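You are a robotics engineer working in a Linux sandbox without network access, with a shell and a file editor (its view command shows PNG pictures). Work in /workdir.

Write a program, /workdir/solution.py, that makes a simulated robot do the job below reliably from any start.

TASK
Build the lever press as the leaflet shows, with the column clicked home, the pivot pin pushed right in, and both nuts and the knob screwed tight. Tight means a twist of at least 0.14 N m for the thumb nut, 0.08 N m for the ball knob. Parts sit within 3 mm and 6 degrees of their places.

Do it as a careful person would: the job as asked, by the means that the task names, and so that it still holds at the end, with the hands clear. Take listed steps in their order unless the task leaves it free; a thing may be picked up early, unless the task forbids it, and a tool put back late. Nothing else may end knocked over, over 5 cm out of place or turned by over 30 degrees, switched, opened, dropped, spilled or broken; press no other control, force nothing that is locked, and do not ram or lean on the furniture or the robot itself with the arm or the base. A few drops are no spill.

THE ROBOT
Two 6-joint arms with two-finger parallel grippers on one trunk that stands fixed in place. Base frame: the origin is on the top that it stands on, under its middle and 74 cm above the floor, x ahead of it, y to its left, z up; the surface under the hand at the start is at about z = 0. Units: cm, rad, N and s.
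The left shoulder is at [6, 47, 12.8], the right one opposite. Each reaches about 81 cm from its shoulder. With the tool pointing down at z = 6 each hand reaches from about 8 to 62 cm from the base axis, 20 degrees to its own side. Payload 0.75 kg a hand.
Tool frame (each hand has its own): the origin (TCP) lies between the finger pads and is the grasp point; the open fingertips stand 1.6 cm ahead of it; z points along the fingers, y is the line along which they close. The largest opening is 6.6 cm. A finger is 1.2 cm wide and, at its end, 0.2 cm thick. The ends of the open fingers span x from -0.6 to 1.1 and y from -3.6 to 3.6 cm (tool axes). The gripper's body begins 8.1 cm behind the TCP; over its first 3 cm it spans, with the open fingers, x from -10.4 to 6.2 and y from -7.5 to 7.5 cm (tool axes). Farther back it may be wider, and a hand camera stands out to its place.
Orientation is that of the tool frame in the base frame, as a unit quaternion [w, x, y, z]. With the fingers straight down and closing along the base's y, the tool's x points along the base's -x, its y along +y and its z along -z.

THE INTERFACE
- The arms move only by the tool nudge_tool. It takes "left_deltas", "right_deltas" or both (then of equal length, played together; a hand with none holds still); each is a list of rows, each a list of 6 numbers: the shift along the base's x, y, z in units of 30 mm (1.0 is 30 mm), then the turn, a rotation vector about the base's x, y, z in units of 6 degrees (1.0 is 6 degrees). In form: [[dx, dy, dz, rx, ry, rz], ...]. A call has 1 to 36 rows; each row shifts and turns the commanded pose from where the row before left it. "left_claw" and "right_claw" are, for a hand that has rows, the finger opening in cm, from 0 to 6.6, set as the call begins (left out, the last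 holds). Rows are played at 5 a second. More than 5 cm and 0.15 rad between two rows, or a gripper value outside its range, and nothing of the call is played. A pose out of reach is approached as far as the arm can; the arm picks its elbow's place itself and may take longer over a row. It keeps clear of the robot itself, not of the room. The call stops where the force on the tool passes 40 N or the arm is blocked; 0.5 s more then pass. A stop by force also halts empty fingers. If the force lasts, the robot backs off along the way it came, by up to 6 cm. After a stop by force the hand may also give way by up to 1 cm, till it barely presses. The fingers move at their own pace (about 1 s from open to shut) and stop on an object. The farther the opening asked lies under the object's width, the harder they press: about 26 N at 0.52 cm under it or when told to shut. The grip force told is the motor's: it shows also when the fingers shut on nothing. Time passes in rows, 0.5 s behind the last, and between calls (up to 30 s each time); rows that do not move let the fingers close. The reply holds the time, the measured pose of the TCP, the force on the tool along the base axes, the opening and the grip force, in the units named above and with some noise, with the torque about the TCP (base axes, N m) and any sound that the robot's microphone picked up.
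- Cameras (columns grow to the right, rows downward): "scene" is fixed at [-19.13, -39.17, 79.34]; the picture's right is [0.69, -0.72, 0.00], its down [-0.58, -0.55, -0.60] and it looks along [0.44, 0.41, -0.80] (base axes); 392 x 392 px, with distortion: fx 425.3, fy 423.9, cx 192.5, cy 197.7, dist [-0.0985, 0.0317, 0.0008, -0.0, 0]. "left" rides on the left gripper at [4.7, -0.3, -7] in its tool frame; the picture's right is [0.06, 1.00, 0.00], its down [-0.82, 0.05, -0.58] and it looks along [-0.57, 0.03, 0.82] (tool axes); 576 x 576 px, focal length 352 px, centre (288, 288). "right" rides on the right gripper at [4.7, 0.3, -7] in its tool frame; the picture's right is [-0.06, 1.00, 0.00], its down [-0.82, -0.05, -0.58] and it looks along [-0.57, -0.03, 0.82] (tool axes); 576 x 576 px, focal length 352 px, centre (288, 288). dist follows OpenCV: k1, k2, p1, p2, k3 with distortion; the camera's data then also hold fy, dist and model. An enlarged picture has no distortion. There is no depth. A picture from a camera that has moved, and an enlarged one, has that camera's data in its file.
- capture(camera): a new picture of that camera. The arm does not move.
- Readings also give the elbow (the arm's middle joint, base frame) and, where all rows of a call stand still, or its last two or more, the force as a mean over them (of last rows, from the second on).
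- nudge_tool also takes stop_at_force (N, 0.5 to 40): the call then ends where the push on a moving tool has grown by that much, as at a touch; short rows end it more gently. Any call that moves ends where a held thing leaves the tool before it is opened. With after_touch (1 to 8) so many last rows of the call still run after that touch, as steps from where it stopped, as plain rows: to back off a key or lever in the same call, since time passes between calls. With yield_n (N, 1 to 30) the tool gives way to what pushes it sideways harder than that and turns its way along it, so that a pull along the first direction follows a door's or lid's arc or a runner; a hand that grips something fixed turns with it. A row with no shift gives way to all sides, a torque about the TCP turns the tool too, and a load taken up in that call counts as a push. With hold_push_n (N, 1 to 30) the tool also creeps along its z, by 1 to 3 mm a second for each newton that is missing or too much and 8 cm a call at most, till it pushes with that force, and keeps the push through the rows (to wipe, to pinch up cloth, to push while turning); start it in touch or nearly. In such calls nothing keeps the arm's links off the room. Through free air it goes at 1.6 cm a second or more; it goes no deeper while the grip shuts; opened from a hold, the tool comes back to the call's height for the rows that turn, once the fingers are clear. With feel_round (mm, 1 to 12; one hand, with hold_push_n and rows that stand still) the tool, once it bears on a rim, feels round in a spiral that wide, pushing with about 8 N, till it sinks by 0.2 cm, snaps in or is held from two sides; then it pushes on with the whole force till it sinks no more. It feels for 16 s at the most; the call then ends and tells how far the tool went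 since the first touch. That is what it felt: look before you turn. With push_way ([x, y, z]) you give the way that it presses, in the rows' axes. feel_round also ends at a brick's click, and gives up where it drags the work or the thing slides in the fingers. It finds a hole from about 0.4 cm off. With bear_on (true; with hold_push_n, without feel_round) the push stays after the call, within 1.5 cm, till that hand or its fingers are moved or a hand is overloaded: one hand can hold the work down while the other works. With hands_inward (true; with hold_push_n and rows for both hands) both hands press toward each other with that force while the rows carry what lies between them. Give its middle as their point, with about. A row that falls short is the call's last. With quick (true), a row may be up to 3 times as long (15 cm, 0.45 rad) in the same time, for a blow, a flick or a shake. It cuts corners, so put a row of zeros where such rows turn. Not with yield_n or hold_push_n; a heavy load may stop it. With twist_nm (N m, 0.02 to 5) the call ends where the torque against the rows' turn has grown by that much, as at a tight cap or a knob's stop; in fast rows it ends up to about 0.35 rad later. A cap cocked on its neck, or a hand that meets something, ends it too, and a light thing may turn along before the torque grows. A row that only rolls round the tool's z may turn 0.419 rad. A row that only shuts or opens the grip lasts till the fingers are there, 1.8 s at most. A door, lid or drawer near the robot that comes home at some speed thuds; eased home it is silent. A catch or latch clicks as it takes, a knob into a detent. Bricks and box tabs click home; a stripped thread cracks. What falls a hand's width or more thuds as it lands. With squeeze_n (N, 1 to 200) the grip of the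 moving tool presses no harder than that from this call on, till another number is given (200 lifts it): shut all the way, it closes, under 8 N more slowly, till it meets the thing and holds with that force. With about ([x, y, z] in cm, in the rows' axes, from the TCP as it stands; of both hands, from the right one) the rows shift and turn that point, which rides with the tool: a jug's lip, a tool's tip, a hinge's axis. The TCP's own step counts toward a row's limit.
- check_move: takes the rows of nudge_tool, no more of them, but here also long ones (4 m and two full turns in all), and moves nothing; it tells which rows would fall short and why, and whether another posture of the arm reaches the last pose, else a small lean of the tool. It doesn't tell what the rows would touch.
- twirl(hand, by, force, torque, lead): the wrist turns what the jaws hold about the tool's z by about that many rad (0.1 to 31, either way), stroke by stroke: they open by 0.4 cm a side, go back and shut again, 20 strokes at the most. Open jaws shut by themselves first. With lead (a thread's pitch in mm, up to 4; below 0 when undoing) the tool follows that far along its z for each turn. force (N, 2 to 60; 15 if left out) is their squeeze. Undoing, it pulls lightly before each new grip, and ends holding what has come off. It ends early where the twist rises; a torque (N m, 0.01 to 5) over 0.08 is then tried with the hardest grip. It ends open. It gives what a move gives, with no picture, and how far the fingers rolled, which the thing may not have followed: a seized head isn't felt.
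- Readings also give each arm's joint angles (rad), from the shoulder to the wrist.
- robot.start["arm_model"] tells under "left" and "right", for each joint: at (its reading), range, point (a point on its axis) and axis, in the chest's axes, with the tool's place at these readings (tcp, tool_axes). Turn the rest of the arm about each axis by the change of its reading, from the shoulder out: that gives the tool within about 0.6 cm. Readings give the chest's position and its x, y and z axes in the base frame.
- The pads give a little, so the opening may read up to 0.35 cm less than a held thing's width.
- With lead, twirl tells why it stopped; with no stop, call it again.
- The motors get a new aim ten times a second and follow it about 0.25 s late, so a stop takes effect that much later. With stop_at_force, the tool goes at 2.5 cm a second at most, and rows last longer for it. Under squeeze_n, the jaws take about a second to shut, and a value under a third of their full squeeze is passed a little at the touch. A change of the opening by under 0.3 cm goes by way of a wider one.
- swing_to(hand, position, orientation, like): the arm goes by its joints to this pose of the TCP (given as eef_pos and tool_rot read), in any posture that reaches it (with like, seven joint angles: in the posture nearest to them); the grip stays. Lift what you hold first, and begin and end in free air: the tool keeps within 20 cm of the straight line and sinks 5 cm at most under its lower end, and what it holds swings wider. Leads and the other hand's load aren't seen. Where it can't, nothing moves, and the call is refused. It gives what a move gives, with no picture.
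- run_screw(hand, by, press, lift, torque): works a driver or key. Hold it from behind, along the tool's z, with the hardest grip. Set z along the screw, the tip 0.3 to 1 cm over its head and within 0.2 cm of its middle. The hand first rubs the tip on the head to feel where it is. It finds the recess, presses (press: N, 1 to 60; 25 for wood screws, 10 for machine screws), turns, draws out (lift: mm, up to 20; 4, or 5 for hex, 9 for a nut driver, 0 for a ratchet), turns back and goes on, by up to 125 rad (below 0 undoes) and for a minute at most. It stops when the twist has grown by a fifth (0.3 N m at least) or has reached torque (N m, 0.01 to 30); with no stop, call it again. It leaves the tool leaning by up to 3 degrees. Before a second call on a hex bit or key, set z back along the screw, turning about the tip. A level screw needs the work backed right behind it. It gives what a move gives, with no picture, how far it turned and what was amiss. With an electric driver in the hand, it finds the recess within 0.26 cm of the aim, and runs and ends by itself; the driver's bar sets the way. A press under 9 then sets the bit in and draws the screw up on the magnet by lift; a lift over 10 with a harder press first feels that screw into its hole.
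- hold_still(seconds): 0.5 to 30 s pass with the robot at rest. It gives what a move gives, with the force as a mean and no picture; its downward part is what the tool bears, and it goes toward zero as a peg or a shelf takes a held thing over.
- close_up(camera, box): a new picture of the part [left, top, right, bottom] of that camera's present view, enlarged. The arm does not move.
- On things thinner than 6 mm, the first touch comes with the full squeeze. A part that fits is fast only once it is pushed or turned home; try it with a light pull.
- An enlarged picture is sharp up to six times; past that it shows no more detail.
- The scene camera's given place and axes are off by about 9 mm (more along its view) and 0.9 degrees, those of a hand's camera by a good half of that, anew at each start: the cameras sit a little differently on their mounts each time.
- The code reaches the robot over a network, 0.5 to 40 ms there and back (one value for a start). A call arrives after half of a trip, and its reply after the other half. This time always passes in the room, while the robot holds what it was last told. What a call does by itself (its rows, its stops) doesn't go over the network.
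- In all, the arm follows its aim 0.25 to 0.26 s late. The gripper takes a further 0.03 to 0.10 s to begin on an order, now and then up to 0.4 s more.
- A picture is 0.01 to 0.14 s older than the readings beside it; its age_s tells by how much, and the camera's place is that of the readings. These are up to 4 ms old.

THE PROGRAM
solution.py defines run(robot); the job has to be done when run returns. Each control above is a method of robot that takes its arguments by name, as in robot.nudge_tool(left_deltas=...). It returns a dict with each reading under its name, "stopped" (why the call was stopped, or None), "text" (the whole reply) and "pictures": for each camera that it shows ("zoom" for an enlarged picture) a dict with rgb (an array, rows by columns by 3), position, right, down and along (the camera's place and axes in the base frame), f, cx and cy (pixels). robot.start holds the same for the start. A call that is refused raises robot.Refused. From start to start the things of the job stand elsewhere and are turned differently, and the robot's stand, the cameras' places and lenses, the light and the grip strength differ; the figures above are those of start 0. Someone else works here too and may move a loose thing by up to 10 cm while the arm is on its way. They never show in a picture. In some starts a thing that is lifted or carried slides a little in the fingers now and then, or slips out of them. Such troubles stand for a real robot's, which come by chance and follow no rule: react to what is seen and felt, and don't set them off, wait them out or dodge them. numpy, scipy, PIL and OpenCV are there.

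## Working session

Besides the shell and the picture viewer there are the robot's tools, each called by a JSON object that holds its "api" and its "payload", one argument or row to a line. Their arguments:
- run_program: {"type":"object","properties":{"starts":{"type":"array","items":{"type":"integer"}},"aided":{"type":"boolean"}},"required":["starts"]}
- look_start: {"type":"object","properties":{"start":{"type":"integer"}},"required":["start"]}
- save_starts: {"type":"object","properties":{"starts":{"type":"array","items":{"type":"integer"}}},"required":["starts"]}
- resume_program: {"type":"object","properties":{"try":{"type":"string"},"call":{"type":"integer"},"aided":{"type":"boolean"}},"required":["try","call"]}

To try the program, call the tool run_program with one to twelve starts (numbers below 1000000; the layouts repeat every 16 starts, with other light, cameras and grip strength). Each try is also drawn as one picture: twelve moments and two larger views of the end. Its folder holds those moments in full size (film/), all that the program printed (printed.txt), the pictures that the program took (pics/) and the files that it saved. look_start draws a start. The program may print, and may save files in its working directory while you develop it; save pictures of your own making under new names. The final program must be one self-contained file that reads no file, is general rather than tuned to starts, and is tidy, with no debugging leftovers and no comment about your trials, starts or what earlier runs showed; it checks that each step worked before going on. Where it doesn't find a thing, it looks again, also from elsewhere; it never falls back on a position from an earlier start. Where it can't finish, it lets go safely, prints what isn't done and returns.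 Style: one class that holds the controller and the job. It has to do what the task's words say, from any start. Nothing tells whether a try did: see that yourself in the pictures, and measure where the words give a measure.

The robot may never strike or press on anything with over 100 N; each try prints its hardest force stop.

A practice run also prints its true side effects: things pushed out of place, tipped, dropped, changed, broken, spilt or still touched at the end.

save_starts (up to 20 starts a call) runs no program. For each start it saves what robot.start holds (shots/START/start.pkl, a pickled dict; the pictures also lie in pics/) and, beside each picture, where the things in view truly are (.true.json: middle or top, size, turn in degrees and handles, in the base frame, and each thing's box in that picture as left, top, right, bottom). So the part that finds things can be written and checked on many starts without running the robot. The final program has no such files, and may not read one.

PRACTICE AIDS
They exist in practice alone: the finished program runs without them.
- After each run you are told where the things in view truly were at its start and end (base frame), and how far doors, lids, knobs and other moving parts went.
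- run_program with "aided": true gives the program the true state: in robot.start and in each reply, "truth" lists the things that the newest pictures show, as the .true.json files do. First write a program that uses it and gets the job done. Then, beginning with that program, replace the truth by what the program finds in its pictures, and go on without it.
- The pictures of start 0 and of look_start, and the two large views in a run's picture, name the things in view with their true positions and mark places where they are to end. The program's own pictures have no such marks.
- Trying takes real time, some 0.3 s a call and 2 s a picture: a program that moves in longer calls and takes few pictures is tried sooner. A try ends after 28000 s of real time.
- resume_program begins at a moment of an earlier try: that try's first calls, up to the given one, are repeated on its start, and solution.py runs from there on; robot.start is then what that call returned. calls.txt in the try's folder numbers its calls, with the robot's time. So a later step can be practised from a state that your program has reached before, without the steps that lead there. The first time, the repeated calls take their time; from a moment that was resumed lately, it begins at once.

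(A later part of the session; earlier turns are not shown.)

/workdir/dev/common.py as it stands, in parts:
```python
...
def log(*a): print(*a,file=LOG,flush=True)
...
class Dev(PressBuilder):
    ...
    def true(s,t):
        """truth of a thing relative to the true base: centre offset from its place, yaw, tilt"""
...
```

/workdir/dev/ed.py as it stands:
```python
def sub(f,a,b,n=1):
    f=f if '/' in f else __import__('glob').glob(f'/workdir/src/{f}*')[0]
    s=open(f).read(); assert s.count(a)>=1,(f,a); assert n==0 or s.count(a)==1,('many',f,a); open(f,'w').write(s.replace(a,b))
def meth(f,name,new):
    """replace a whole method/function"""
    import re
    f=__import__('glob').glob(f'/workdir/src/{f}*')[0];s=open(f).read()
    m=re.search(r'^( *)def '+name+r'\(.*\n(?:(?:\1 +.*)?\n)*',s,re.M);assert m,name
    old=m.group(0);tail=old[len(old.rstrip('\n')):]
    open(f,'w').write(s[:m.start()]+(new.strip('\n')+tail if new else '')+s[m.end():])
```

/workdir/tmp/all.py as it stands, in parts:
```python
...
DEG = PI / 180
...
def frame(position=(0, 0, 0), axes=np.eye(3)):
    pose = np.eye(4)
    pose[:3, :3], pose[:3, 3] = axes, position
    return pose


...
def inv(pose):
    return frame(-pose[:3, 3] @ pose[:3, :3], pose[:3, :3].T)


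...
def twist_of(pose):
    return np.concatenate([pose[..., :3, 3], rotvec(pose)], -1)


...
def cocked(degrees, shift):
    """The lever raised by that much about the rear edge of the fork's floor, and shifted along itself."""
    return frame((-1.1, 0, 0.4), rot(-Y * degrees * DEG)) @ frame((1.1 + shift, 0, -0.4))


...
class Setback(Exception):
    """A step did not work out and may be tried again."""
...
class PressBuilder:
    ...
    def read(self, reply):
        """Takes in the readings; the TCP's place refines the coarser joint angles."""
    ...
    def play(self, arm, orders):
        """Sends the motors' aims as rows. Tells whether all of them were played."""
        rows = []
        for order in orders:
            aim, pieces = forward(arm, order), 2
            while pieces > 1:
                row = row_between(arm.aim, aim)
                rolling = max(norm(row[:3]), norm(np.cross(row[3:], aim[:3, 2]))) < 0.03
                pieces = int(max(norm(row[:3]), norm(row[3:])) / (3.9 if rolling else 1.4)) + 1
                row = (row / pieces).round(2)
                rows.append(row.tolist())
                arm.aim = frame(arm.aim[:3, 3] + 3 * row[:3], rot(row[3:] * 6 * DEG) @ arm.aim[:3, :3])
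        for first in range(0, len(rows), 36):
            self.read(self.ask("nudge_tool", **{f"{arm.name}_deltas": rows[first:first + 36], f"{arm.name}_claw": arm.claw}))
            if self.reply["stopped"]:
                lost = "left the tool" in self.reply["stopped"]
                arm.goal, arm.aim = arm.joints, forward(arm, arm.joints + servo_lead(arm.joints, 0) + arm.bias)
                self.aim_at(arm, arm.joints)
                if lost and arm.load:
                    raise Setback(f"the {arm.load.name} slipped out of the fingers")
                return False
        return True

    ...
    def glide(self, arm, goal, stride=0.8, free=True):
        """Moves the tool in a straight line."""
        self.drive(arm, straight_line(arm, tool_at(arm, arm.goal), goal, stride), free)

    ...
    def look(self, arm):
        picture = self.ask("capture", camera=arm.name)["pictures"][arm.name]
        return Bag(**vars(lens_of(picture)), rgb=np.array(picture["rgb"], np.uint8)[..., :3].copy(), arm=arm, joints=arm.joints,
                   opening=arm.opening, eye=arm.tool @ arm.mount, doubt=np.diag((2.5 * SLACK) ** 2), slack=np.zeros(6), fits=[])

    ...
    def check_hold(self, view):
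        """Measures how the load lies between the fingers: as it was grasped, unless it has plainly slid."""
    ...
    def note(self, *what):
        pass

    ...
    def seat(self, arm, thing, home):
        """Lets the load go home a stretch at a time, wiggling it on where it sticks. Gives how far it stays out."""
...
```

```bash
cd /workdir && grep -n "===== lever" -A95 runs/075_start1813/log.txt | cut -c1-190 | sed 's/nudge_tool//; s/right_deltas//' | sed -n 14,96p
```

```text
821-   took [-0.09  0.03 -0.14] 2.66
822-   #999  r t=920 {'': 4} [ 28.63 -24.16   1.62] F [-0.4  0.7  8.1] w 1.14 33 
823-   #1000  r t=922 {'': 7} [ 28.7  -24.2    5.99] F [  0.2  -1.  -11. ] w 1.14 32 
824-  fit#1001 lever held 0.77 len 37 [ 0.17 -0.02 -0.08] [ 0.28  0.6  -0.02]
825-   #1006  r t=930 {'': 36} [24.34 -6.22 22.96] F [ -6.7 -19.4 -11.3] w 1.14 32 
826-   #1007  r t=931 {'': 5} [23.48 -5.07 23.01] F [ -7.  -19.  -10.4] w 1.14 33 
827-  fit#1008 lever held 0.76 len 37 [-0.11  0.    0.01] [-0.42 -0.46 -0.14]
828-  fit#1008 head  0.72 len 55 [-0.03 -0.01  0.09] [0.   0.83 0.13]
829-   #1009  r t=933 {'': 6} [19.91 -5.69 22.93] F [ 7.4 21.6  6. ] w 1.14 33 
830-   #1010  r t=934 {'': 5} [19.79 -5.65 21.69] F [ 6.3 20.7  4.9] w 1.14 33 
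831-  fit#1011 lever held 0.75 len 36 [0.01 0.03 0.04] [ 0.48  0.3  -0.09]
832-  fit#1011 head  0.74 len 19 [-0.04 -0.04 -0.03] [-0.26  0.11  0.29]
833-   #1012  r t=936 {'': 3} [20.78 -5.94 22.49] F [ -4.9 -17.1  -9. ] w 1.14 33 
834-   #1013 swing_to r t=936 {} [19.87 -5.63 21.51] F [ 6.4 20.8  4.2] w 1.14 33 
835-   #1014  r t=938 {'': 3} [20.93 -6.1  22.47] F [ -6.2 -17.  -10.9] w 1.14 33 
836-   #1015 swing_to r t=938 {} [19.87 -5.66 21.5 ] F [ 6.7 21.   3.9] w 1.14 33 
837-   #1016  r t=939 {'': 3} [20.91 -6.03 22.54] F [ -6.3 -17.  -10.1] w 1.14 33 
838-   #1017 swing_to r t=940 {} [19.89 -5.67 21.45] F [ 6.1 20.9  4.1] w 1.14 33 
839-   settled [-0.04  0.01  2.32] TRUE [-0.72 -0.    3.  ] yaw 0 tilt 5 z [19.2, 23.6] base [18.9, -4.9] 136 0
840-   #1018  r t=942 {'': 6} [19.93 -5.69 20.55] F [ 5.6 20.2  4.6] w 1.14 33 
841-   entered [-0.01  0.    1.42] TRUE [-0.79  0.07  2.1 ] yaw 0 tilt 5 z [18.3, 22.7] base [18.9, -4.9] 136 0
842-   entered [-0.01  0.    1.42] TRUE [-0.79  0.07  2.1 ] yaw 0 tilt 5 z [18.3, 22.7] base [18.9, -4.9] 136 0
843-  fit#1019 lever held 0.76 len 36 [-0.02 -0.01  0.04] [-0.15  0.21  0.04]
844-   entered [ 0.01 -0.    1.46] TRUE [-0.79  0.07  2.1 ] yaw 0 tilt 5 z [18.3, 22.7] base [18.9, -4.9] 136 0
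845-   #1020  r t=945 {'': 12} [20.23 -6.13 19.93] F [ 6.8 18.5  2.9] w 1.14 34 
846-   cocked TRUE [-1.28  0.    1.8 ] yaw 1 tilt 17 z [16.7, 23.7] base [18.9, -4.9] 136 0
847-   #1021  r t=946 {'': 4} [20.19 -6.14 19.44] F [ 5.7 17.   5.3] w 1.14 33 
848-   left [ 0.01 -0.01 -0.02] TRUE [-1.21  0.07  1.3 ] yaw 0 tilt 18 z [16.2, 23.2] base [18.9, -4.9] 136 0
849-   #1022  r t=948 {'': 7} [20.07 -5.89 19.37] F [ -3.4 -17.8  -4.6] w 1.14 33 
850-  fit#1023 lever held 0.75 len 33 [-0.04 -0.01 -0.03] [-0.41  0.16 -0.1 ]
851-   hook [-0.25  0.16 15.48] TRUE [-0.93 -0.07  1.1 ] yaw 0 tilt 15 z [16.3, 22.7] base [18.9, -4.9] 136 0
852-   #1024  r t=952 {'': 15} [19.66 -5.38 19.16] F [ -2.5 -17.   -3.2] w 1.14 33 
853-  fit#1025 lever held 0.77 len 33 [ 0.04  0.01 -0.02] [ 0.25  0.09 -0.03]
854-   hook [0.12 0.21 7.81] TRUE [-0.29 -0.01  0.7 ] yaw 0 tilt 7 z [16.7, 21.5] base [18.9, -4.9] 136 0
855-   #1026  r t=954 {'': 10} [19.53 -5.23 19.05] F [ -3.8 -16.   -2.3] w 1.14 33 
856-  fit#1027 lever held 0.78 len 33 [-0.01  0.01  0.08] [-0.09  0.57 -0.1 ]
857-   hook [0.11 0.38 2.39] TRUE [-0.15 -0.01  0.5 ] yaw 0 tilt 2 z [17.0, 20.7] base [18.9, -4.9] 136 0
858-   #1028  r t=956 {'': 6} [19.5  -5.15 19.01] F [ -3.7 -16.2  -0.1] w 1.14 33 
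859-  fit#1029 lever held 0.78 len 33 [-0.   -0.01 -0.05] [ 0.22 -0.34  0.13]
860-   hook [0.11 0.36 0.63] TRUE [-0.01 -0.02  0.4 ] yaw 0 tilt 1 z [17.1, 20.4] base [18.9, -4.9] 136 0
861-   #1030  r t=957 {'': 2} [19.48 -5.17 19.01] F [-1.7 -4.1 -6.4] w 1.14 33 
862-  MOVED lever #1030..1031 [18.2 -4.3 18.8] 136.0 -> [6.5 5.4 1.1] -41.0 tilt 174 tools [22. 38. 27.] [19. -4. 19.]
863-   #1031  r t=958 {'': 4} [19.47 -5.18 19.1 ] F [-2.5 -6.4 -6.3] w 2.55 0 
864-   #1032  r t=961 {'': 9} [18.86 -4.85 23.63] F [ -2.9 -19.7 -10.1] w 2.55 0 
865-   #1034  r t=965 {'': 16} [ 19.51 -13.84  24.12] F [ 5.4 12.9  5.2] w 2.55 0 
866-   #1035  r t=966 {'': 2} [ 19.45 -13.84  24.09] F [ 4.8 12.1  4.8] w 6.54 0 
867-  fit#1036 head  0.72 len 61 [-0.07 -0.    0.13] [-0.08  0.78 -0.14]
868-  fit#1036 lever  0.13 len 51 [0.03 0.02 2.  ] [ 1.28 -1.14 -0.73]
869-   #1038  r t=971 {'': 20} [  7.16 -11.89  28.54] F [  2.8 -11.3  -9. ] w 6.54 0 
870-  fit#1039 head  0.71 len 61 [-0.02 -0.07 -0.05] [ 0.21  0.61 -0.15]
871-  fit#1039 lever  0.15 len 53 [0.16 0.04 1.83] [-1.7  -2.08 -1.35]
872-   #1041  r t=977 {'': 27} [16.61 -1.81 27.68] F [ -5.6 -16.3 -10.1] w 6.54 0 
873-  fit#1042 head  0.68 len 43 [ 0.06  0.06 -0.02] [-0.34  0.13 -0.81]
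874-  fit#1042 lever  0.17 len 43 [-0.01  0.03  0.01] [ 0.49 -0.17  0.65]
875-   gap [inf inf inf] TRUE [ 15.07   1.2  -17.3 ] yaw -177 tilt 174 z [-1.2, 3.3] base [18.9, -4.9] 136 0
876-   SETBACK the lever is not home
877-   #1043 swing_to l t=978 {} [22.74 37.17 26.96] F [-1.1 -0.1 -2.6] w 4.17 0 
878-   #1044  l t=979 {'left_deltas': 2} [22.74 37.17 26.97] F [-0.6  0.2 -2.9] w 4.17 0 
879-   #1045  l t=980 {'left_deltas': 2} [22.73 37.18 26.98] F [-2.6  2.1 -7.8] w 4.17 0 
880-   #1046 swing_to r t=981 {} [16.64 -1.76 27.78] F [0.8 6.  3.6] w 6.54 0 
881-   #1047  r t=982 {'': 2} [16.64 -1.76 27.78] F [1.6 5.8 4.3] w 6.54 0 
882-   #1048  r t=983 {'': 2} [16.69 -1.74 27.78] F [2.9 8.3 4.3] w 6.54 0 
883-   #1050  r t=989 {'': 27} [ 23.89 -15.18  27.8 ] F [ 5.9 14.6  6.7] w 6.54 0 
884-   #1051  r t=990 {'': 2} [ 23.88 -15.2   27.79] F [ 5.9 12.7  5.4] w 6.54 0 
885-   #1056  r t=996 {'': 23} [ 29.27 -10.76   9.24] F [1.4 1.8 5.3] w 6.54 0 
886-   #1063  r t=1001 {'': 23} [ 19.55 -16.79   9.12] F [ 1.2 -0.3  6.5] w 6.54 0 
887-   #1069  r t=1006 {'': 24} [ 10.71 -10.87   9.61] F [-0.9  1.7  5.5] w 6.54 0 
888-   examined base 0.67 [19.09 -4.69  1.9 ] [0. 0. 1.]
889-  fit#1070 base  0.74 len 66 [-0.09  0.05  0.06] [-0.01 -0.1   0.85]
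890-  fit#1070 base  0.67 len 61 [-0.18  0.06  0.06] [ 0.84 -0.6   1.35]
891-  fit#1070 base  0.63 len 66 [-0.05  0.13  0.07] [ 0.76 -0.25  0.92]
892-   found base 0.67 [19.09 -4.69  1.9 ] [0. 0. 1.]
893-   found truly [18.9, -4.9, 1.9] yaw 136.0 tilt 0 believed tilt 0
894-   #1072  r t=1012 {'': 21} [ 19.51 -13.7   23.9 ] F [-0.2  1.8 -7.2] w 6.54 0 
895-  fit#1073 head  0.72 len 61 [-0.13 -0.02  0.12] [-0.04  0.78  1.  ]
896-  fit#1073 lever  0.12 len 51 [-0.04  0.01  2.  ] [ 1.22 -0.71 -1.21]
897-   #1075  r t=1019 {'': 31} [16.75 -1.54 27.81] F [ -5.6 -17.1 -11.7] w 6.54 0 
898-  fit#1076 head  0.66 len 44 [ 0.02  0.02 -0.05] [-0.    0.19 -0.21]
899-  fit#1076 lever  0.20 len 42 [-0.65 -0.04  0.29] [-0.19  4.84  0.45]
900-   #1078  r t=1025 {'': 27} [  7.17 -11.85  28.45] F [-1.7 13.9  7. ] w 6.54 0 
901-  fit#1079 head  0.71 len 62 [-0.08 -0.06 -0.05] [0.24 0.69 0.05]
902-  fit#1079 lever  0.15 len 51 [0.18 0.04 1.8 ] [-1.32 -1.96 -1.77]
903-   gap [inf inf inf] TRUE [ 15.07   1.2  -17.3 ] yaw -177 tilt 174 z [-1.2, 3.3] base [18.9, -4.9] 136 0
```

```bash
cd /workdir && cat > dev/hk.py <<'E'
import glob,re,sys,numpy as np
np.set_printoptions(precision=2,suppress=True,linewidth=220)
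R=[]
for f in sorted(sum((glob.glob(f'/workdir/runs/{p}*/log.txt') for p in sys.argv[1:]),[])):
    L=open(f).read().split('\n');H=[]
    for i,l in enumerate(L):
        if l.startswith('   cocked'): H=[]
        if l.startswith('   hook'):
            v=[np.array(x.split(),float) for x in re.findall(r'\[([^\],]*)\]',l)[:2]];H.append(np.r_[v[0],v[1][[0,2]] if len(v)>1 else [np.nan]*2])
            if len(H)==4:
                g=next((m for m in L[i:] if m.startswith(('   gap','   cocked'))),'');R.append((f.split('/')[-2],np.array(H),g[:60]))
A=np.array([r[1] for r in R]);print(len(R))
for k in range(4):
    print('stage',k,*[f'{n} {np.nanpercentile(A[:,k,j],[0,5,50,95,100])}' for j,n in ((0,'x'),(1,'z'),(3,'tx'),(4,'tz'))])
for r in sorted(R,key=lambda r:-r[1][3,1])[:8]: print(r[0],'x',r[1][:,0],'z',r[1][:,1],'tx',r[1][:,3],'tz',r[1][:,4],r[2])
E
python3 dev/hk.py 06 07
```

```text
59
stage 0 x [-0.36 -0.19  0.17  0.31  0.5 ] z [-0.07  0.06  0.23  0.34  0.62] tx [-1.11 -0.78 -0.45 -0.22 -0.1 ] tz [1.  1.  1.2 1.4 1.7]
stage 1 x [-0.39  0.07  0.25  0.37  0.61] z [-0.2  -0.13  0.06  0.21  0.24] tx [-0.32 -0.2  -0.08  0.04  0.1 ] tz [0.3  0.39 0.6  0.7  0.8 ]
stage 2 x [-0.25  0.    0.22  0.34  0.8 ] z [-0.28 -0.21 -0.06  0.07  0.38] tx [-0.18 -0.03  0.1   0.2   0.2 ] tz [-0.1  -0.    0.1   0.31  0.5 ]
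stage 3 x [-0.24  0.01  0.21  0.28  0.61] z [-0.23 -0.19 -0.09  0.03  0.36] tx [-0.1  -0.    0.14  0.26  0.27] tz [-0.1 -0.1 -0.1  0.1  0.4]
073_start1607 x [-0.28 -0.39 -0.25 -0.24] z [0.17 0.24 0.29 0.36] tx [-0.74 -0.32 -0.18 -0.1 ] tz [1.2 0.8 0.5 0.3]    gap [0.67 0.52] TRUE [ 0.11  0.24 -0.  ] yaw 1 tilt 8 z [
075_start1813 x [-0.25  0.12  0.11  0.11] z [0.16 0.21 0.38 0.36] tx [-0.93 -0.29 -0.15 -0.01] tz [1.1 0.7 0.5 0.4]    gap [inf inf inf] TRUE [ 15.07   1.2  -17.3 ] yaw -177 ti
075_start1814 x [0.07 0.05 0.01 0.05] z [0.26 0.09 0.06 0.05] tx [-0.29  0.02  0.15  0.24] tz [ 1.1  0.6  0.1 -0.1]    gap [0.07] TRUE [ 0.24  0.14 -0.1 ] yaw 1 tilt 1 z [16.5,
063_start62 x [0.23 0.22 0.17 0.13] z [ 0.12  0.08 -0.18  0.03] tx [-0.27  0.04  0.14  0.26] tz [ 1.   0.4  0.1 -0.1]    gap [0.04] TRUE [ 0.26  0.03 -0.1 ] yaw 0 tilt 1 z [16.5,
065_start69 x [0.02 0.22 0.2  0.2 ] z [0.31 0.15 0.01 0.01] tx [-0.51 -0.08  0.13  0.13] tz [ 1.2  0.6  0.1 -0.1]    gap [0.06] TRUE [ 0.27 -0.02 -0.1 ] yaw 0 tilt 1 z [16.5,
065_start83 x [0.14 0.31 0.29 0.27] z [0.26 0.19 0.07 0.01] tx [-0.56 -0.14 -0.   -0.  ] tz [ 1.2  0.7  0.2 -0. ]    gap [0.06] TRUE [ 0.14  0.   -0.1 ] yaw 0 tilt 1 z [16.5,
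062_start39 x [0.15 0.28 0.24 0.21] z [ 0.31 -0.01  0.   -0.  ] tx [-0.51 -0.15  0.13  0.13] tz [ 1.3  0.7  0.1 -0.1]    gap [0.05] TRUE [ 0.13  0.04 -0.1 ] yaw 0 tilt 1 z [16.5,
062_start51 x [0.08 0.23 0.24 0.21] z [0.26 0.1  0.05 0.  ] tx [-0.42 -0.06  0.08  0.16] tz [ 1.2  0.6  0.2 -0.1]    gap [0.05] TRUE [ 0.22  0.04 -0.1 ] yaw 1 tilt 1 z [16.5,
```

```bash
cd /workdir && for s in 1809 1814 1820 1823; do echo == $s; grep -n -i "stopped\|passed\|blocked" runs/075_start$s/log.txt | cut -c1-230 | head -5; done; cat src/e_control.py | sed -n 1,218p
```

```text
== 1809
899:   #948 nudge_tool r t=1196 {'right_deltas': 4} [  8.72 -26.61   1.65] F [-1.5  3.1  0.4] w 1.88 28 stopped in row 1 (right hand): the force on the tool passed its limit at 43 N (the readings are from after the stop)
== 1814
99:   #160 nudge_tool l t=158 {'left_deltas': 8} [19.27 -0.02  8.49] F [  9.4 -30.4  -5.4] w 3.98 20 stopped in row 4 (left hand): the force on the tool passed its limit at 40 N (the readings are from after the stop)
101:   #162 nudge_tool l t=160 {'left_deltas': 24} [18.74  0.33  8.93] F [ 10.1 -33.3   0.5] w 3.98 20 stopped in row 7 (left hand): the force on the tool passed its limit at 40 N (the readings are from after the stop)
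103:   SETBACK the left arm was stopped on its way
107:   #173 nudge_tool l t=166 {'left_deltas': 36} [18.91  0.67  9.63] F [-2.6 11.3  0.7] w 3.98 20 stopped in row 3 (left hand): the force on the tool passed its limit at 40 N (the readings are from after the stop)
109:   SETBACK the left arm was stopped on its way
== 1820
753:   #795 nudge_tool r t=995 {'right_deltas': 3} [25.09  2.02 19.63] F [ 6.1 15.4  8.6] w 1.15 34 stopped in row 3 (right hand): the force on the tool passed its limit at 40 N (the readings are from after the stop)
== 1823
66:   #61 nudge_tool l t=132 {'left_deltas': 9} [38.38 -0.03  3.27] F [  5.3 -10.    1.7] w 4.39 29 stopped in row 9 (left hand): the force on the tool passed its limit at 40 N (the readings are from after the stop)
887:   #807 nudge_tool r t=1152 {'right_deltas': 7} [ 35.28 -21.31  14.39] F [0.1 0.1 1.5] w 0.0 23 stopped in row 7 (right hand): the held thing left the tool


# ---------------------------------------------------------------- the controller and the job

UNSEEN = frame((25, 0, 1000))
PARK = (30, 19, 27, -5)
SURVEY = [(62, 37, 25), (68, 38, 24, -5, -95), (64, 38, 24, 10, 95), (86, 29, 27, 0, -20), (125, 19, 27, -5),
          (95, 19, 27, -5), (65, 19, 27, -5), (42, 35, 26, 5, 15), (14, 36, 26, 5, -15), (0, 19, 27, -5), PARK]


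class Setback(Exception):
    """A step did not work out and may be tried again."""


class Impasse(Setback):
    """A setback that trying again is unlikely to mend."""


class PressBuilder:
    def __init__(self, robot):
        self.robot, self.clicked, self.vacated = robot, False, []
        self.troubles = (Setback, robot.Refused, ValueError, cv2.error)  # The last two come of pictures that make no sense.
        start = robot.start
        self.arms = [Bag(name=name, side=side, shoulder=np.add(start["arm_model"][name]["point"][1], start["chest position"]),
                         errors=np.zeros(17), sense=np.zeros(6), bias=np.zeros(6), drag=np.zeros(6), load=None, claw=6.6, exit=0 * Z)
                     for name, side in (("left", -1), ("right", 1))]
        self.read(start)
        for arm in self.arms:
            arm.goal, arm.aim = arm.joints, forward(arm, arm.joints)
            picture = start["pictures"][arm.name]
            axes = rot(rotvec(np.column_stack([picture[key] for key in ("right", "down", "along")])))
            arm.mount = inv(arm.aim) @ frame(picture["position"], axes)
            arm.lens = lens_of(picture)
        self.things = [Bag(name=name, kind=entry, shape=SHAPES[name], seat=seat, pose=UNSEEN, host=None,
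                           lost=True, near=False, worked=False, done=False, gap=np.inf, turned=0.0, tried=[], stops=[])
                       for name, entry in KINDS.items() for seat in entry.places or [None]]
        self.parts = [thing for thing in self.things if thing.kind.host]
        self.named = {thing.name: thing for thing in self.things}
        for name, seat in IN_HOLDER.items():
            self.attach(self.named[name], self.named["holder"], seat)

    # ------------------------------------------------------------ moving the joints

    def ask(self, control, **arguments):
        """Calls the robot and listens for the column's catch."""
        reply = getattr(self.robot, control)(**arguments)
        self.clicked |= any(sound in reply["text"].partition("heard")[2] for sound in ("snap", "click"))
        return reply

    def read(self, reply):
        """Takes in the readings; the TCP's place refines the coarser joint angles."""
        self.reply = reply
        for arm in self.arms:
            coarse = np.delete(reply[f"{arm.name}_joint angles"], 2)
            tool = forward(arm, coarse)
            lever = tool[:3, :3] @ jacobian(arm, coarse)[:3]
            miss = reply[f"{arm.name}_eef_pos"] - tool[:3, 3]
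            arm.joints = coarse + lever.T @ np.linalg.solve(lever @ lever.T + 300 * np.eye(3), miss)
            arm.opening = reply[f"{arm.name}_width"]
            arm.tool = tool_at(arm, arm.joints)

    def play(self, arm, orders):
        """Sends the motors' aims as rows. Tells whether all of them were played."""
        rows = []
        for order in orders:
            aim, pieces = forward(arm, order), 2
            while pieces > 1:
                row = row_between(arm.aim, aim)
                rolling = max(norm(row[:3]), norm(np.cross(row[3:], aim[:3, 2]))) < 0.03
                pieces = int(max(norm(row[:3]), norm(row[3:])) / (3.9 if rolling else 1.4)) + 1
                row = (row / pieces).round(2)
                rows.append(row.tolist())
                arm.aim = frame(arm.aim[:3, 3] + 3 * row[:3], rot(row[3:] * 6 * DEG) @ arm.aim[:3, :3])
        for first in range(0, len(rows), 36):
            self.read(self.ask("nudge_tool", **{f"{arm.name}_deltas": rows[first:first + 36], f"{arm.name}_claw": arm.claw}))
            if self.reply["stopped"]:
                lost = "left the tool" in self.reply["stopped"]
                arm.goal, arm.aim = arm.joints, forward(arm, arm.joints + servo_lead(arm.joints, 0) + arm.bias)
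                self.aim_at(arm, arm.joints)
                if lost and arm.load:
                    raise Setback(f"the {arm.load.name} slipped out of the fingers")
                return False
        return True

    def aim_at(self, arm, joints):
        """Goes a short way by the joints, which lands more exactly than rows do and sets the motors' aim anew."""
        sense = np.clip((joints - arm.goal) / 0.004, -1, 1)
        aim = forward(arm, joints + servo_lead(joints, sense) + arm.bias + arm.drag * sense)
        quaternion = np.roll(Rotation.from_matrix(aim[:3, :3]).as_quat(), 1)
        try:
            self.read(self.ask("swing_to", hand=arm.name, position=aim[:3, 3].tolist(), orientation=quaternion.tolist(),
                               like=np.insert(joints, 2, 0).tolist()))
        except self.robot.Refused as why:
            self.note("refused", why)
            return False
        arm.goal, arm.sense, arm.aim = joints, sense, aim
        return True

    def allowed(self, arm, path, alone=False):
        """Whether the robot would let the arm follow these joint angles, now or once the other arm has left it alone."""
        poses = [arm.aim] + [forward(arm, joints) for joints in path[::-(len(path) // 30 + 1)][::-1]]
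        try:
            reply = self.ask("check_move", **{f"{arm.name}_deltas": [row_between(*two).tolist() for two in zip(poses, poses[1:])]})
        except self.robot.Refused:
            return False
        return "fall short" not in reply["text"] or alone and "other arm" in reply["text"]

    def drive(self, arm, path, free=True, force=(0, 0, 0)):
        """Follows joint angles, leading each motor by its sag and friction; in free air it learns these."""
        orders, stroke = [], np.ptp([arm.goal, *path], axis=0)
        for joints, push in zip(path, np.broadcast_to(force, (len(path), 3))):
            arm.goal, arm.sense = joints, np.clip(arm.sense + (joints - arm.goal) / 0.004, -1, 1)
            press = push @ arm.tool[:3, :3] @ jacobian(arm, joints)[:3] / STIFFNESS
            orders.append(joints + servo_lead(joints, arm.sense) + arm.bias + arm.drag * arm.sense + press)
        start = arm.tool
        if not self.play(arm, orders + orders[-1:]) and free:
            if norm((arm.tool - start)[:3, 3]) < 1 or arm.joints[2] > 1.3:
                raise Setback(f"the {arm.name} arm was stopped on its way")
            # In a stretched arm the joints' friction alone can read as an overload.
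            rest = path[np.argmin(norm(path - arm.joints, axis=1)):]
            self.drive(arm, [joints for a, b in zip([arm.joints, *rest], rest) for joints in joint_line(a, b, 0.3)])
        elif free:
            miss = np.clip(arm.goal - arm.joints, -0.03, 0.03) * (stroke > 0.009)
            arm.bias = arm.bias + 0.5 * miss
            arm.drag = np.clip(arm.drag + 0.2 * miss * arm.sense, -0.004, 0.008)

    def settle(self, arm, goal, point=PAD, within=(0.06, 0.15), back=Z, tries=8):
        """Brings a point of the tool within (sideways, upright) cm of its goal. The joints stick, so each try
        draws back and comes in afresh from the same side, with what the last one taught."""
        start, end = joints_for(arm, frame(0.9 * back) @ goal), joints_for(arm, goal)
        away = start - np.where(end - start > -0.002, 0.016, -0.016) * [1, 0.5, 1, 1, 1, 1]
        for count in range(tries):
            miss, twist = carry(goal, point) - carry(arm.tool, point), rotvec(inv(goal) @ arm.tool)
            if max(norm(miss[:2]) / within[0], abs(miss[2]) / within[1], norm(twist) / 0.013) < 1 + 0.15 * count:
                break
            self.drive(arm, [start, away], free=False)
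            if not self.aim_at(arm, end):
                self.drive(arm, joint_line(arm.goal, end, 0.2), free=False)
            arm.bias = arm.bias + (0.4 if count else 0.7) * np.clip(end - arm.joints, -0.015, 0.015)
        arm.sense = arm.sense * [0, 1, 1, 0, 1, 0]  # The joints that bear no weight would creep on.

    def glide(self, arm, goal, stride=0.8, free=True):
        """Moves the tool in a straight line."""
        self.drive(arm, straight_line(arm, tool_at(arm, arm.goal), goal, stride), free)

    def wiggle(self, arm, goal, way, push, sway=3.0, roll=0.02):
        """Pushes toward a pose with about that force (N), swaying and rolling a little so that nothing sticks."""
        joints, angles = joints_for(arm, goal), np.arange(16) * PI / 3
        size = np.minimum(np.minimum(angles + 1, angles[::-1]) / 3, 1)
        circle = np.column_stack([np.cos(angles), np.sin(angles), 0 * angles]) * size[:, None] @ rot(swing(Z, way + 1e-6)).T
        arm.goal, arm.sense = joints, np.zeros(6)
        self.drive(arm, joints + np.outer(roll * size * np.sin(1.5 * angles), np.eye(6)[5]), free=False, force=sway * circle + push * way)

    def spin(self, arm, tool, roll):
        """Rolls the wrist to that angle, clockwise from behind, with the tool at that place. Gives the twist
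        (N m) that the wrist then bears, from its torque and from how far it trails."""
        joints, start, end = joints_for(arm, tool), arm.goal[5], arm.side * roll
        path = [np.append(joints[:5], angle) for angle in np.linspace(start, end, int(abs(end - start) / 0.35) + 2)]
        arm.goal, arm.sense = path[0], np.zeros(6)
        self.drive(arm, path, free=False)
        torque = -np.dot(self.reply[f"{arm.name}_ft_torque"], arm.tool[:3, 2]) - 0.06
        return (torque + 14 * arm.side * (arm.goal - arm.joints)[5]) / 2

    def set_claw(self, arm, opening, rows=4):
        arm.claw = float(min(opening, 6.6))
        self.read(self.ask("nudge_tool", **{f"{arm.name}_deltas": [[0] * 6] * rows, f"{arm.name}_claw": arm.claw}))

    def pinch(self, arm, width, rows=4):
        """Shuts the fingers, which may be late to start. Tells whether they close on something that wide."""
        for count in (rows, 4):
            self.set_claw(arm, 0, count)
            if abs(arm.opening - width) < 0.35:
                return True
        return False

    def route(self, arm, goal):
        """The shortest of several ways to a tool pose, over or round things, that keeps clear of them; or None."""
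        other, end = self.arms[arm is self.arms[0]], joints_for(arm, goal)
        obstacles = self.obstacles() + arm_bodies(other, other.joints)
        need = np.minimum(*(gaps(arm_bodies(arm, joints), obstacles, 3.0) for joints in (arm.joints, end))) - 0.3
        paths = []
        for height, reach in [(h, r) for r in (70, 36, 24) for h in (0, 10, 15, 20, 25, 29, 33)]:
            stops = [arm.goal, *(drawn_in(arm, tool, height, r) for tool, r in
                                 ((arm.tool, 70), (arm.tool, reach), (goal, reach), (goal, 70))), end]
            paths.append([joints for a, b in zip(stops, stops[1:]) for joints in joint_line(a, b)])
        best = Bag(room=-1.5, path=None)
        for path in sorted(paths, key=len):
            room = 0.0
            for joints in path:
                left = gaps(arm_bodies(arm, joints), obstacles, 3.0)
                room = min(room, np.where(left < np.minimum(need, 0.8), -9, left - need).min())
                if room <= best.room:
                    break
            if room > best.room and self.allowed(arm, path):
                best = Bag(room=room, path=path)
                if room == 0:
                    break
        return best.path

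    def travel(self, arm, *goals):
        """Goes to the first of these tool poses to which there is a way."""
        for goal in goals:
            if path := self.route(arm, goal):
                return self.drive(arm, path)
        raise Setback(f"the {arm.name} arm has no clear way")

    def rise(self, arm, height):
        """Lifts the hand by that much, or up to where it is clear of everything."""
        if arm.tool[2, 3] < 25:
            self.drive(arm, joint_line(arm.goal, drawn_in(arm, arm.tool, min(arm.tool[2, 3] + height, 26), 70), 0.5), free=False)

    def park(self, arm):
        goal = polar_pose(arm, *PARK)
        if norm(arm.tool[:3, 3] - goal[:3, 3]) > 5:
            self.travel(arm, goal)

    def make_way(self, arm):
        self.park(self.arms[arm is self.arms[0]])
```

```bash
cd /workdir && python3 - <<'E'
exec(open('/workdir/dev/ed.py').read())
meth('h_','hook','''
    def hook(self, arm, thing, home):
        """Lowers the lever tail first behind its place, draws it on until its notch catches on the fork,
        and lays it flat while bearing down on it. If it then rides high, it is hooked again with a longer draw."""
        for draw in (0.3, 0.55, 0.75):
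            tool = home @ cocked(18, -0.45) @ inv(arm.hold)
            self.glide(arm, frame(0.5 * Z) @ tool, 0.3, free=False)
            self.note("cocked", self.true(thing))
            if self.seat(arm, thing, tool) > 0.4:
                break
            for angle, share, press in ((16, 1, 0.4), (8, 1, 0.35), (3, 0.85, 0.3), (0, 0.5, 0.25)):
                self.glide(arm, frame(-press * Z) @ home @ cocked(angle, share * draw) @ inv(arm.hold), 0.15, free=False)
                self.check_hold(self.look(arm))
                self.note("hook", twist_of(inv(home) @ arm.tool @ arm.hold)[::2] * [1, 1, -1 / DEG], self.true(thing))
            if (arm.tool @ arm.hold - home)[2, 3] < 0.2:
                return
        raise Setback("the lever sticks in the fork")
''')
E
sed -n 94,128p runs/075_start1814/log.txt | cut -c1-150 | sed 's/nudge_tool//; s/left_deltas//'; echo; grep -n "lever sticks" -B22 runs/075_start1814/log.txt | cut -c1-150 | sed 's/nudge_tool//; s/right_deltas//'
```

```text
   #153  l t=146 {'': 4} [-12.84  35.12   1.88] F [ 1.2  0.9 10.5] w 3.98 20 
   #154  l t=148 {'': 7} [-12.4   35.39   6.01] F [ -1.9  -3.2 -17.1] w 3.98 20 
   SLID TRUE [ 14.4  -46.14   2.7 ] yaw 2 tilt 25 z [2.2, 6.9] base [20.5, -0.4] -158 0
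  fit#155 plate held 0.76 len 88 [-0.   -0.26 -0.05] [-25.07   0.23   0.66]
   #159  l t=157 {'': 36} [18.71  2.12 12.02] F [-8.  32.2 -7.7] w 3.98 20 
   #160  l t=158 {'': 8} [19.27 -0.02  8.49] F [  9.4 -30.4  -5.4] w 3.98 20 stopped in row 4 (left hand): the force on the tool 
   #161 swing_to l t=159 {} [19.3   0.    8.78] F [-8.1 25.6 -6.7] w 3.98 20 
   #162  l t=160 {'': 24} [18.74  0.33  8.93] F [ 10.1 -33.3   0.5] w 3.98 20 stopped in row 7 (left hand): the force on the tool
   #163 swing_to l t=161 {} [18.79  0.36  8.83] F [-0.3 -0.7 -2.3] w 3.98 20 
   SETBACK the left arm was stopped on its way
   #164 swing_to l t=162 {} [18.84  0.33  8.63] F [  7.6 -28.    1.6] w 3.98 20 
   #165  l t=163 {'': 4} [18.85  0.34  8.63] F [  6.1 -25.2   1.4] w 3.98 20 
   #166  l t=164 {'': 2} [18.93  0.29  8.6 ] F [ 1.1 -1.7 -0.2] w 3.98 20 
   #173  l t=166 {'': 36} [18.91  0.67  9.63] F [-2.6 11.3  0.7] w 3.98 20 stopped in row 3 (left hand): the force on the tool pa
   #174 swing_to l t=166 {} [18.97  0.63  9.49] F [-1.   1.6 -5. ] w 3.98 20 
   SETBACK the left arm was stopped on its way
   #175 swing_to l t=167 {} [19.02  0.64  9.5 ] F [-3.9 12.3 -6.1] w 3.98 20 
   #176  l t=168 {'': 4} [19.03  0.63  9.52] F [-3.8 10.3 -4.9] w 3.98 20 
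   #177  l t=169 {'': 2} [19.19  0.54  9.92] F [  5.8 -20.6   3.2] w 3.98 20 
   #185  l t=178 {'': 36} [ 5.87 13.57 24.68] F [ -5.3 -15.8   4.9] w 3.96 20 
   #186  l t=180 {'': 8} [ 5.37 13.5   4.3 ] F [-1.9 -3.6  3.6] w 3.96 20 
   SLID TRUE [  5.25 -18.61   0.8 ] yaw -113 tilt 17 z [0.9, 4.4] base [20.5, -0.4] -158 0
  fit#187 plate held 0.79 len 82 [ 0.   -0.05 -0.66] [-17.07   0.06  -0.52]
   #192  l t=187 {'': 29} [7.38 7.85 9.08] F [-1.4 -3.2  4.9] w 3.96 20 
  fit#193 plate held 0.75 len 81 [ 0.   -0.   -0.01] [ 0.05 -0.13 -0.06]
   #194  l t=188 {'': 5} [7.38 7.71 7.18] F [-1.2 -2.8  4.4] w 3.96 20 
   #195  l t=190 {'': 6} [7.35 7.51 5.6 ] F [ 0.3 -4.4  6.2] w 3.96 20 
   #196  l t=191 {'': 2} [7.43 7.51 5.57] F [-1.1 -2.7  0.1] w 3.96 20 
  MOVED plate #196..197 [8.5 8.7 3.4] 179.0 -> [8.5 8.1 0.5] 179.0 tilt 0 tools [8. 9. 5.] [ 22. -37.  27.]
   #197  l t=193 {'': 4} [7.43 7.5  5.59] F [-0.4  4.3 -1.4] w 5.39 0 
   #198  l t=195 {'': 9} [7.71 7.75 9.78] F [ -2.    0.2 -10.6] w 5.39 0 
  fit#199 plate  0.30 len 85 [ 0.09  0.3  -0.39] [ 0.33  3.22 -3.75]
   SETBACK the plate is not where it was
   #200 swing_to l t=196 {} [7.74 7.71 9.81] F [-0.9 -4.9 -0.3] w 5.39 0 
   #201  l t=197 {'': 2} [7.73 7.65 9.82] F [ 0.3 -8.1  0.9] w 5.39 0 

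1001-   #1280  r t=1261 {'': 17} [19.03 -2.46 21.19] F [1.8 3.1 2. ] w 1.89 19 
1002-   entered [0.07 0.04 1.91] TRUE [-0.78  0.02  2.4 ] yaw 2 tilt 3 z [19.0, 22.7] base [20.6, -0.4] -158 0
1003-   #1281  r t=1264 {'': 17} [18.96 -2.4  21.19] F [-2.2  0.4  3.2] w 1.89 20 
1004-  fit#1282 lever held 0.34 len 36 [ 0.02 -0.03 -0.17] [-2.56 -0.89  0.66]
1005-   entered [-0.05  0.11  1.72] TRUE [-0.68 -0.02  2.4 ] yaw 2 tilt 3 z [19.0, 22.6] base [20.6, -0.4] -158 0
1006-   #1283  r t=1268 {'': 12} [19.27 -2.32 22.08] F [ 0.  -0.9 -4.2] w 1.89 20 
1007-   cocked TRUE [-1.09  0.04  3.  ] yaw 2 tilt 14 z [18.3, 24.5] base [20.6, -0.4] -158 0
1008-   #1284  r t=1269 {'': 3} [19.38 -2.28 21.97] F [ 0.7  0.6 12.9] w 1.89 20 
1009-   left [ 0.01 -0.01  1.29] TRUE [-1.22 -0.02  2.9 ] yaw 2 tilt 13 z [18.4, 24.3] base [20.6, -0.4] -158 0
1010-   #1285  r t=1273 {'': 17} [19.25 -2.28 21.96] F [-1.1 -0.7  4. ] w 1.95 20 
1011-  fit#1286 lever held 0.30 len 34 [ 0.11  0.01 -0.05] [-2.96 -1.52  1.77]
1012-   wiggled [-0.09 -0.01  1.3 ] TRUE [-1.22 -0.02  2.9 ] yaw 2 tilt 11 z [18.5, 24.1] base [20.6, -0.4] -158 0
1013-   #1287  r t=1274 {'': 4} [19.24 -2.24 21.83] F [ 0.4  1.5 11.5] w 1.95 20 
1014-   left [-0.12  0.04  1.15] TRUE [-1.17 -0.15  2.8 ] yaw 2 tilt 10 z [18.5, 24.0] base [20.6, -0.4] -158 0
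1015-   #1288  r t=1278 {'': 17} [19.08 -2.22 21.55] F [-4.6 -3.6  4.4] w 2.05 20 
1016-  fit#1289 lever held 0.31 len 38 [-0.06 -0.25 -0.1 ] [ 0.56 -1.4   0.05]
1017-   wiggled [-0.27  0.04  0.89] TRUE [-1.17 -0.15  2.7 ] yaw 1 tilt 6 z [18.8, 23.4] base [20.6, -0.4] -158 0
1018-   #1290  r t=1280 {'': 4} [19.13 -2.25 21.67] F [ 0.1  3.8 11.3] w 1.98 20 
1019-   left [-0.23  0.02  0.98] TRUE [-1.13 -0.06  2.7 ] yaw 1 tilt 8 z [18.7, 23.6] base [20.6, -0.4] -158 0
1020-   #1291  r t=1284 {'': 17} [18.98 -2.28 21.22] F [2.5 4.8 7.9] w 2.18 20 
1021-  fit#1292 lever held 0.31 len 33 [ 0.04  0.24 -0.21] [ 0.52 -1.4  -1.62]
1022-   wiggled [-0.37 -0.01  0.55] TRUE [-1.17 -0.15  2.5 ] yaw 2 tilt 2 z [19.1, 22.7] base [20.6, -0.4] -158 0
1023:   SETBACK the lever sticks in the fork
```

```bash
cd /workdir && sed -n 893,903p runs/075_start1809/log.txt | cut -c1-150 | sed 's/nudge_tool//; s/right_deltas//'; echo; sed -n 748,757p runs/075_start1820/log.txt | cut -c1-150 | sed 's/nudge_tool//; s/right_deltas//'; echo; awk '/===== guard/{p=1} /CHECKPOINT guard/{p=0} p' runs/075_start1815/log.txt | grep -v "nudge_tool\|swing_to\|fit#" | cut -c1-140 | head -70
```

```text
   #943  r t=1192 {'': 3} [  9.69 -26.96   5.4 ] F [ 1.8 -1.   7.8] w 3.46 0 
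   #944  r t=1194 {'': 6} [  9.21 -26.73   3.52] F [2.4 0.2 6.7] w 3.46 0 
  fit#945 pin  0.57 len 20 [0.03 0.01 0.01] [ 0.23  0.06 -0.16]
   #946  r t=1195 {'': 6} [  8.9  -26.41   1.66] F [ 4.7 -3.1 19.7] w 3.47 1 
  fit#947 pin  0.60 len 20 [-0.02 -0.02  0.09] [-0.05 -0.01 -0.33]
   took [ 0.1   0.   -0.02] 3.47
   #948  r t=1196 {'': 4} [  8.72 -26.61   1.65] F [-1.5  3.1  0.4] w 1.88 28 stopped in row 1 (right hand): the force on the to
   #949  r t=1198 {'': 7} [  8.62 -26.78   6.36] F [ -0.8   1.8 -11.5] w 1.88 29 
  fit#950 pin held 0.59 len 16 [0.02 0.02 0.11] [ 0.48  0.1  -0.39]
   #953  r t=1206 {'': 34} [38.88 -1.52 18.87] F [2.9 1.8 6.4] w 1.88 28 
  fit#954 pin held 0.69 len 16 [-0.01  0.    0.04] [ 0.    0.01 -0.04]

   entered [-0.05  0.07  1.29] TRUE [-0.7  -0.04  2.  ] yaw -1 tilt 6 z [18.1, 22.7] base [25.8, 0.8] -82 0
  fit#793 lever held 0.79 len 30 [ 0.    0.   -0.01] [ 0.01 -0.02 -0.  ]
   entered [-0.05  0.07  1.28] TRUE [-0.7  -0.04  2.  ] yaw -1 tilt 6 z [18.1, 22.7] base [25.8, 0.8] -82 0
   #794  r t=994 {'': 12} [25.12  1.9  20.47] F [-10.8 -31.9 -15. ] w 1.15 33 
   cocked TRUE [-1.21 -0.07  2.1 ] yaw 0 tilt 17 z [17.0, 24.0] base [25.8, 0.8] -82 0
   #795  r t=995 {'': 3} [25.09  2.02 19.63] F [ 6.1 15.4  8.6] w 1.15 34 stopped in row 3 (right hand): the force on the tool p
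   #796 swing_to r t=996 {} [25.14  2.11 19.58] F [ 9.7 26.7  9.7] w 1.15 33 
   left [-0.04  0.25 -0.24] TRUE [-1.41 -0.04  1.2 ] yaw 0 tilt 17 z [16.1, 23.1] base [25.8, 0.8] -82 0
   #797  r t=998 {'': 8} [25.24  1.21 19.74] F [12.4 33.   8.8] w 1.15 33 
  fit#798 lever held 0.74 len 29 [ 0.01 -0.   -0.03] [ 0.05 -0.16  0.02]

   ===== guard right 2.9 (1, 0) False False
   took [ 0.02  0.08 -0.11] 6.62
   settled [ 0.02 -0.03  1.83] TRUE [-0.08 -0.06  1.8 ] yaw -180 tilt 1 z [3.2, 9.2] base [14.9, -4.1] 43 0
   entered [0.11 0.04 0.78] TRUE [ 0.06 -0.06  0.8 ] yaw -180 tilt 2 z [2.1, 8.2] base [14.9, -4.1] 43 0
   entered [0.11 0.04 0.78] TRUE [ 0.06 -0.06  0.8 ] yaw -180 tilt 2 z [2.1, 8.2] base [14.9, -4.1] 43 0
   SLID TRUE [ 0.06 -0.06  0.8 ] yaw -180 tilt 2 z [2.1, 8.2] base [14.9, -4.1] 43 0
   entered [-3.32 -3.08  4.75] TRUE [ 0.06 -0.06  0.8 ] yaw -180 tilt 2 z [2.1, 8.2] base [14.9, -4.1] 43 0
   SETBACK the guard has slid in the fingers
   SLID TRUE [ 9.18 -5.82 -1.4 ] yaw -13 tilt 0 z [0.0, 6.0] base [14.9, -4.1] 43 0
   SLID TRUE [ 8.76 -8.17  1.7 ] yaw -163 tilt 6 z [3.0, 9.2] base [14.9, -4.1] 43 0
  MOVED guard #464..465 [31.   1.1  4.7] 121.0 -> [33.2  0.   0.3] -151.0 tilt 90 tools [22. 37. 27.] [32. -0.  7.]
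   SETBACK the guard is not where it was
   examined guard 0.76 [33.62  0.31  0.24] [-1. -0.  0.]
   found guard 0.76 [33.62  0.31  0.24] [-1. -0.  0.]
   found truly [33.2, 0.0, 0.3] yaw -151.0 tilt 90 believed tilt 90
   ===== guard right 16.7 (2, -60) [ 0.  0.  1. 32.  0. -0.] False
   took [ 0.02 -0.07  0.14] 6.6
   examined guard 0.81 [32.08  0.24  3.  ] [ 0. -0.  1.]
   found guard 0.81 [32.08  0.24  3.  ] [ 0. -0.  1.]
   found truly [31.7, 0.1, 3.0] yaw -90.0 tilt 0 believed tilt 0
   ===== guard left 1.0 (0, 0) False False
   took [ 0.01  0.07 -0.11] 2.05
   SLID TRUE [ 8.71 -8.53  2.9 ] yaw -132 tilt 0 z [4.3, 10.3] base [14.9, -4.1] 43 0
   settled [ 0.05 -0.04  1.78] TRUE [0.12 0.3  2.1 ] yaw -180 tilt 18 z [2.8, 10.2] base [14.9, -4.1] 43 0
   entered [-0.13  0.01  0.6 ] TRUE [-0.03  0.44  1.  ] yaw -180 tilt 18 z [1.7, 9.1] base [14.9, -4.1] 43 0
   entered [-0.13  0.01  0.6 ] TRUE [-0.03  0.44  1.  ] yaw -180 tilt 18 z [1.7, 9.1] base [14.9, -4.1] 43 0
   entered [-0.15  0.02  0.61] TRUE [-0.03  0.44  1.  ] yaw -180 tilt 18 z [1.7, 9.1] base [14.9, -4.1] 43 0
   left [-0.08 -0.06  0.32] TRUE [-0.03  0.44  0.7 ] yaw -180 tilt 19 z [1.4, 8.8] base [14.9, -4.1] 43 0
   wiggled [-0.05 -0.07  0.33] TRUE [-0.03  0.44  0.7 ] yaw -180 tilt 19 z [1.4, 8.8] base [14.9, -4.1] 43 0
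   left [-0.06 -0.07  0.32] TRUE [-0.03  0.44  0.7 ] yaw -180 tilt 19 z [1.4, 8.8] base [14.9, -4.1] 43 0
   wiggled [-0.06 -0.09  0.32] TRUE [-0.09  0.36  0.7 ] yaw -180 tilt 19 z [1.4, 8.8] base [14.9, -4.1] 43 0
   left [-0.06 -0.09  0.32] TRUE [-0.09  0.36  0.7 ] yaw -180 tilt 19 z [1.4, 8.8] base [14.9, -4.1] 43 0
   wiggled [-0.05 -0.09  0.31] TRUE [-0.02  0.3   0.7 ] yaw -180 tilt 19 z [1.4, 8.8] base [14.9, -4.1] 43 0
   gap [1.19  inf  inf] TRUE [-0.09  0.36  0.7 ] yaw -180 tilt 19 z [1.4, 8.8] base [14.9, -4.1] 43 0
   SETBACK the guard is not home
   examined base 0.69 [15.24 -4.05  1.9 ] [0. 0. 1.]
   found base 0.69 [15.24 -4.05  1.9 ] [0. 0. 1.]
   found truly [14.9, -4.1, 1.9] yaw 43.0 tilt 0 believed tilt 0
   gap [ inf  inf 0.93] TRUE [-0.09  0.36  0.7 ] yaw -180 tilt 19 z [1.4, 8.8] base [14.9, -4.1] 43 0
   examined guard 0.5 [18.74  1.35  4.35] [ 0. -0. -1.]
   leaning guard 0.57 [20.11  1.43  5.92] [ 0.05 -0.93  0.36]
   found guard 0.57 [20.11  1.43  5.92] [ 0.05 -0.93  0.36]
   found truly [19.3, 0.5, 5.1] yaw -137.0 tilt 19 believed tilt 69
   gap [0.05] TRUE [ 0.07 -0.12  0.04] yaw -180 tilt 0 z [1.4, 3.7] base [14.9, -4.1] 43 0
   ===== guard left 2.7 (0, 8) False False
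   took [0.03 0.06 0.17] 1.97
   SETBACK the fingers missed the guard
   examined guard 0.36 [19.09 -0.68  4.21] [-0. -1.  0.]
   leaning guard 0.74 [19.92  1.21  5.42] [-0.04 -0.35  0.94]
   found guard 0.74 [19.92  1.21  5.42] [-0.04 -0.35  0.94]
   found truly [19.3, 0.5, 5.1] yaw -137.0 tilt 19 believed tilt 21
   ===== guard right 1.3 (0, 0) False False
   took [ 0.02  0.08 -0.32] 2.07
   settled [-0.03  0.01  1.77] TRUE [-0.11  0.93  1.6 ] yaw -180 tilt 3 z [2.8, 9.1] base [15.0, -4.2] 43 0
   entered [ 0.32 -0.01  1.5 ] TRUE [0.03 0.79 1.4 ] yaw -178 tilt 2 z [2.8, 8.8] base [15.0, -4.2] 43 0
   entered [0.29 0.01 1.45] TRUE [0.1  0.87 1.4 ] yaw -179 tilt 1 z [2.7, 8.8] base [15.0, -4.2] 43 0
   entered [ 0.21 -0.    1.45] TRUE [0.1  0.87 1.4 ] yaw -180 tilt 1 z [2.7, 8.8] base [15.0, -4.2] 43 0
   settled [-0.01  0.    1.82] TRUE [-0.12  1.07  1.7 ] yaw -179 tilt 2 z [3.0, 9.2] base [15.0, -4.2] 43 0
   entered [0.1  0.12 1.38] TRUE [0.02 1.08 1.3 ] yaw -179 tilt 3 z [2.6, 8.8] base [15.0, -4.2] 43 0
   entered [0.08 0.04 1.3 ] TRUE [-0.05  1.    1.3 ] yaw -180 tilt 4 z [2.5, 8.9] base [15.0, -4.2] 43 0
   entered [ 0.03 -0.02  1.36] TRUE [-0.05  1.    1.2 ] yaw -180 tilt 5 z [2.4, 8.9] base [15.0, -4.2] 43 0
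   settled [0.04 0.   1.88] TRUE [-0.05  1.14  1.9 ] yaw -179 tilt 6 z [3.0, 9.6] base [15.0, -4.2] 43 0
   entered [-0.09  0.11  1.26] TRUE [-0.06  1.28  1.3 ] yaw -179 tilt 4 z [2.5, 8.9] base [15.0, -4.2] 43 0
   entered [-0.09  0.09  1.22] TRUE [-0.06  1.28  1.3 ] yaw -179 tilt 4 z [2.5, 8.9] base [15.0, -4.2] 43 0
   entered [0.01 0.01 1.46] TRUE [0.02 1.22 1.2 ] yaw -179 tilt 5 z [2.4, 8.9] base [15.0, -4.2] 43 0
   settled [-0.01 -0.02  1.77] TRUE [-0.05  1.14  1.8 ] yaw -178 tilt 5 z [3.0, 9.4] base [15.0, -4.2] 43 0
   entered [-0.02  0.09  1.15] TRUE [0.02 1.22 1.2 ] yaw -179 tilt 6 z [2.4, 8.9] base [15.0, -4.2] 43 0
   entered [-0.03  0.1   1.13] TRUE [0.02 1.22 1.2 ] yaw -179 tilt 6 z [2.3, 8.9] base [15.0, -4.2] 43 0
   entered [-0.   -0.    1.32] TRUE [-0.06  1.28  1.2 ] yaw -179 tilt 7 z [2.3, 8.9] base [15.0, -4.2] 43 0
   settled [-0.03  0.    1.81] TRUE [-0.12  1.21  1.9 ] yaw -178 tilt 7 z [3.0, 9.6] base [15.0, -4.2] 43 0
```

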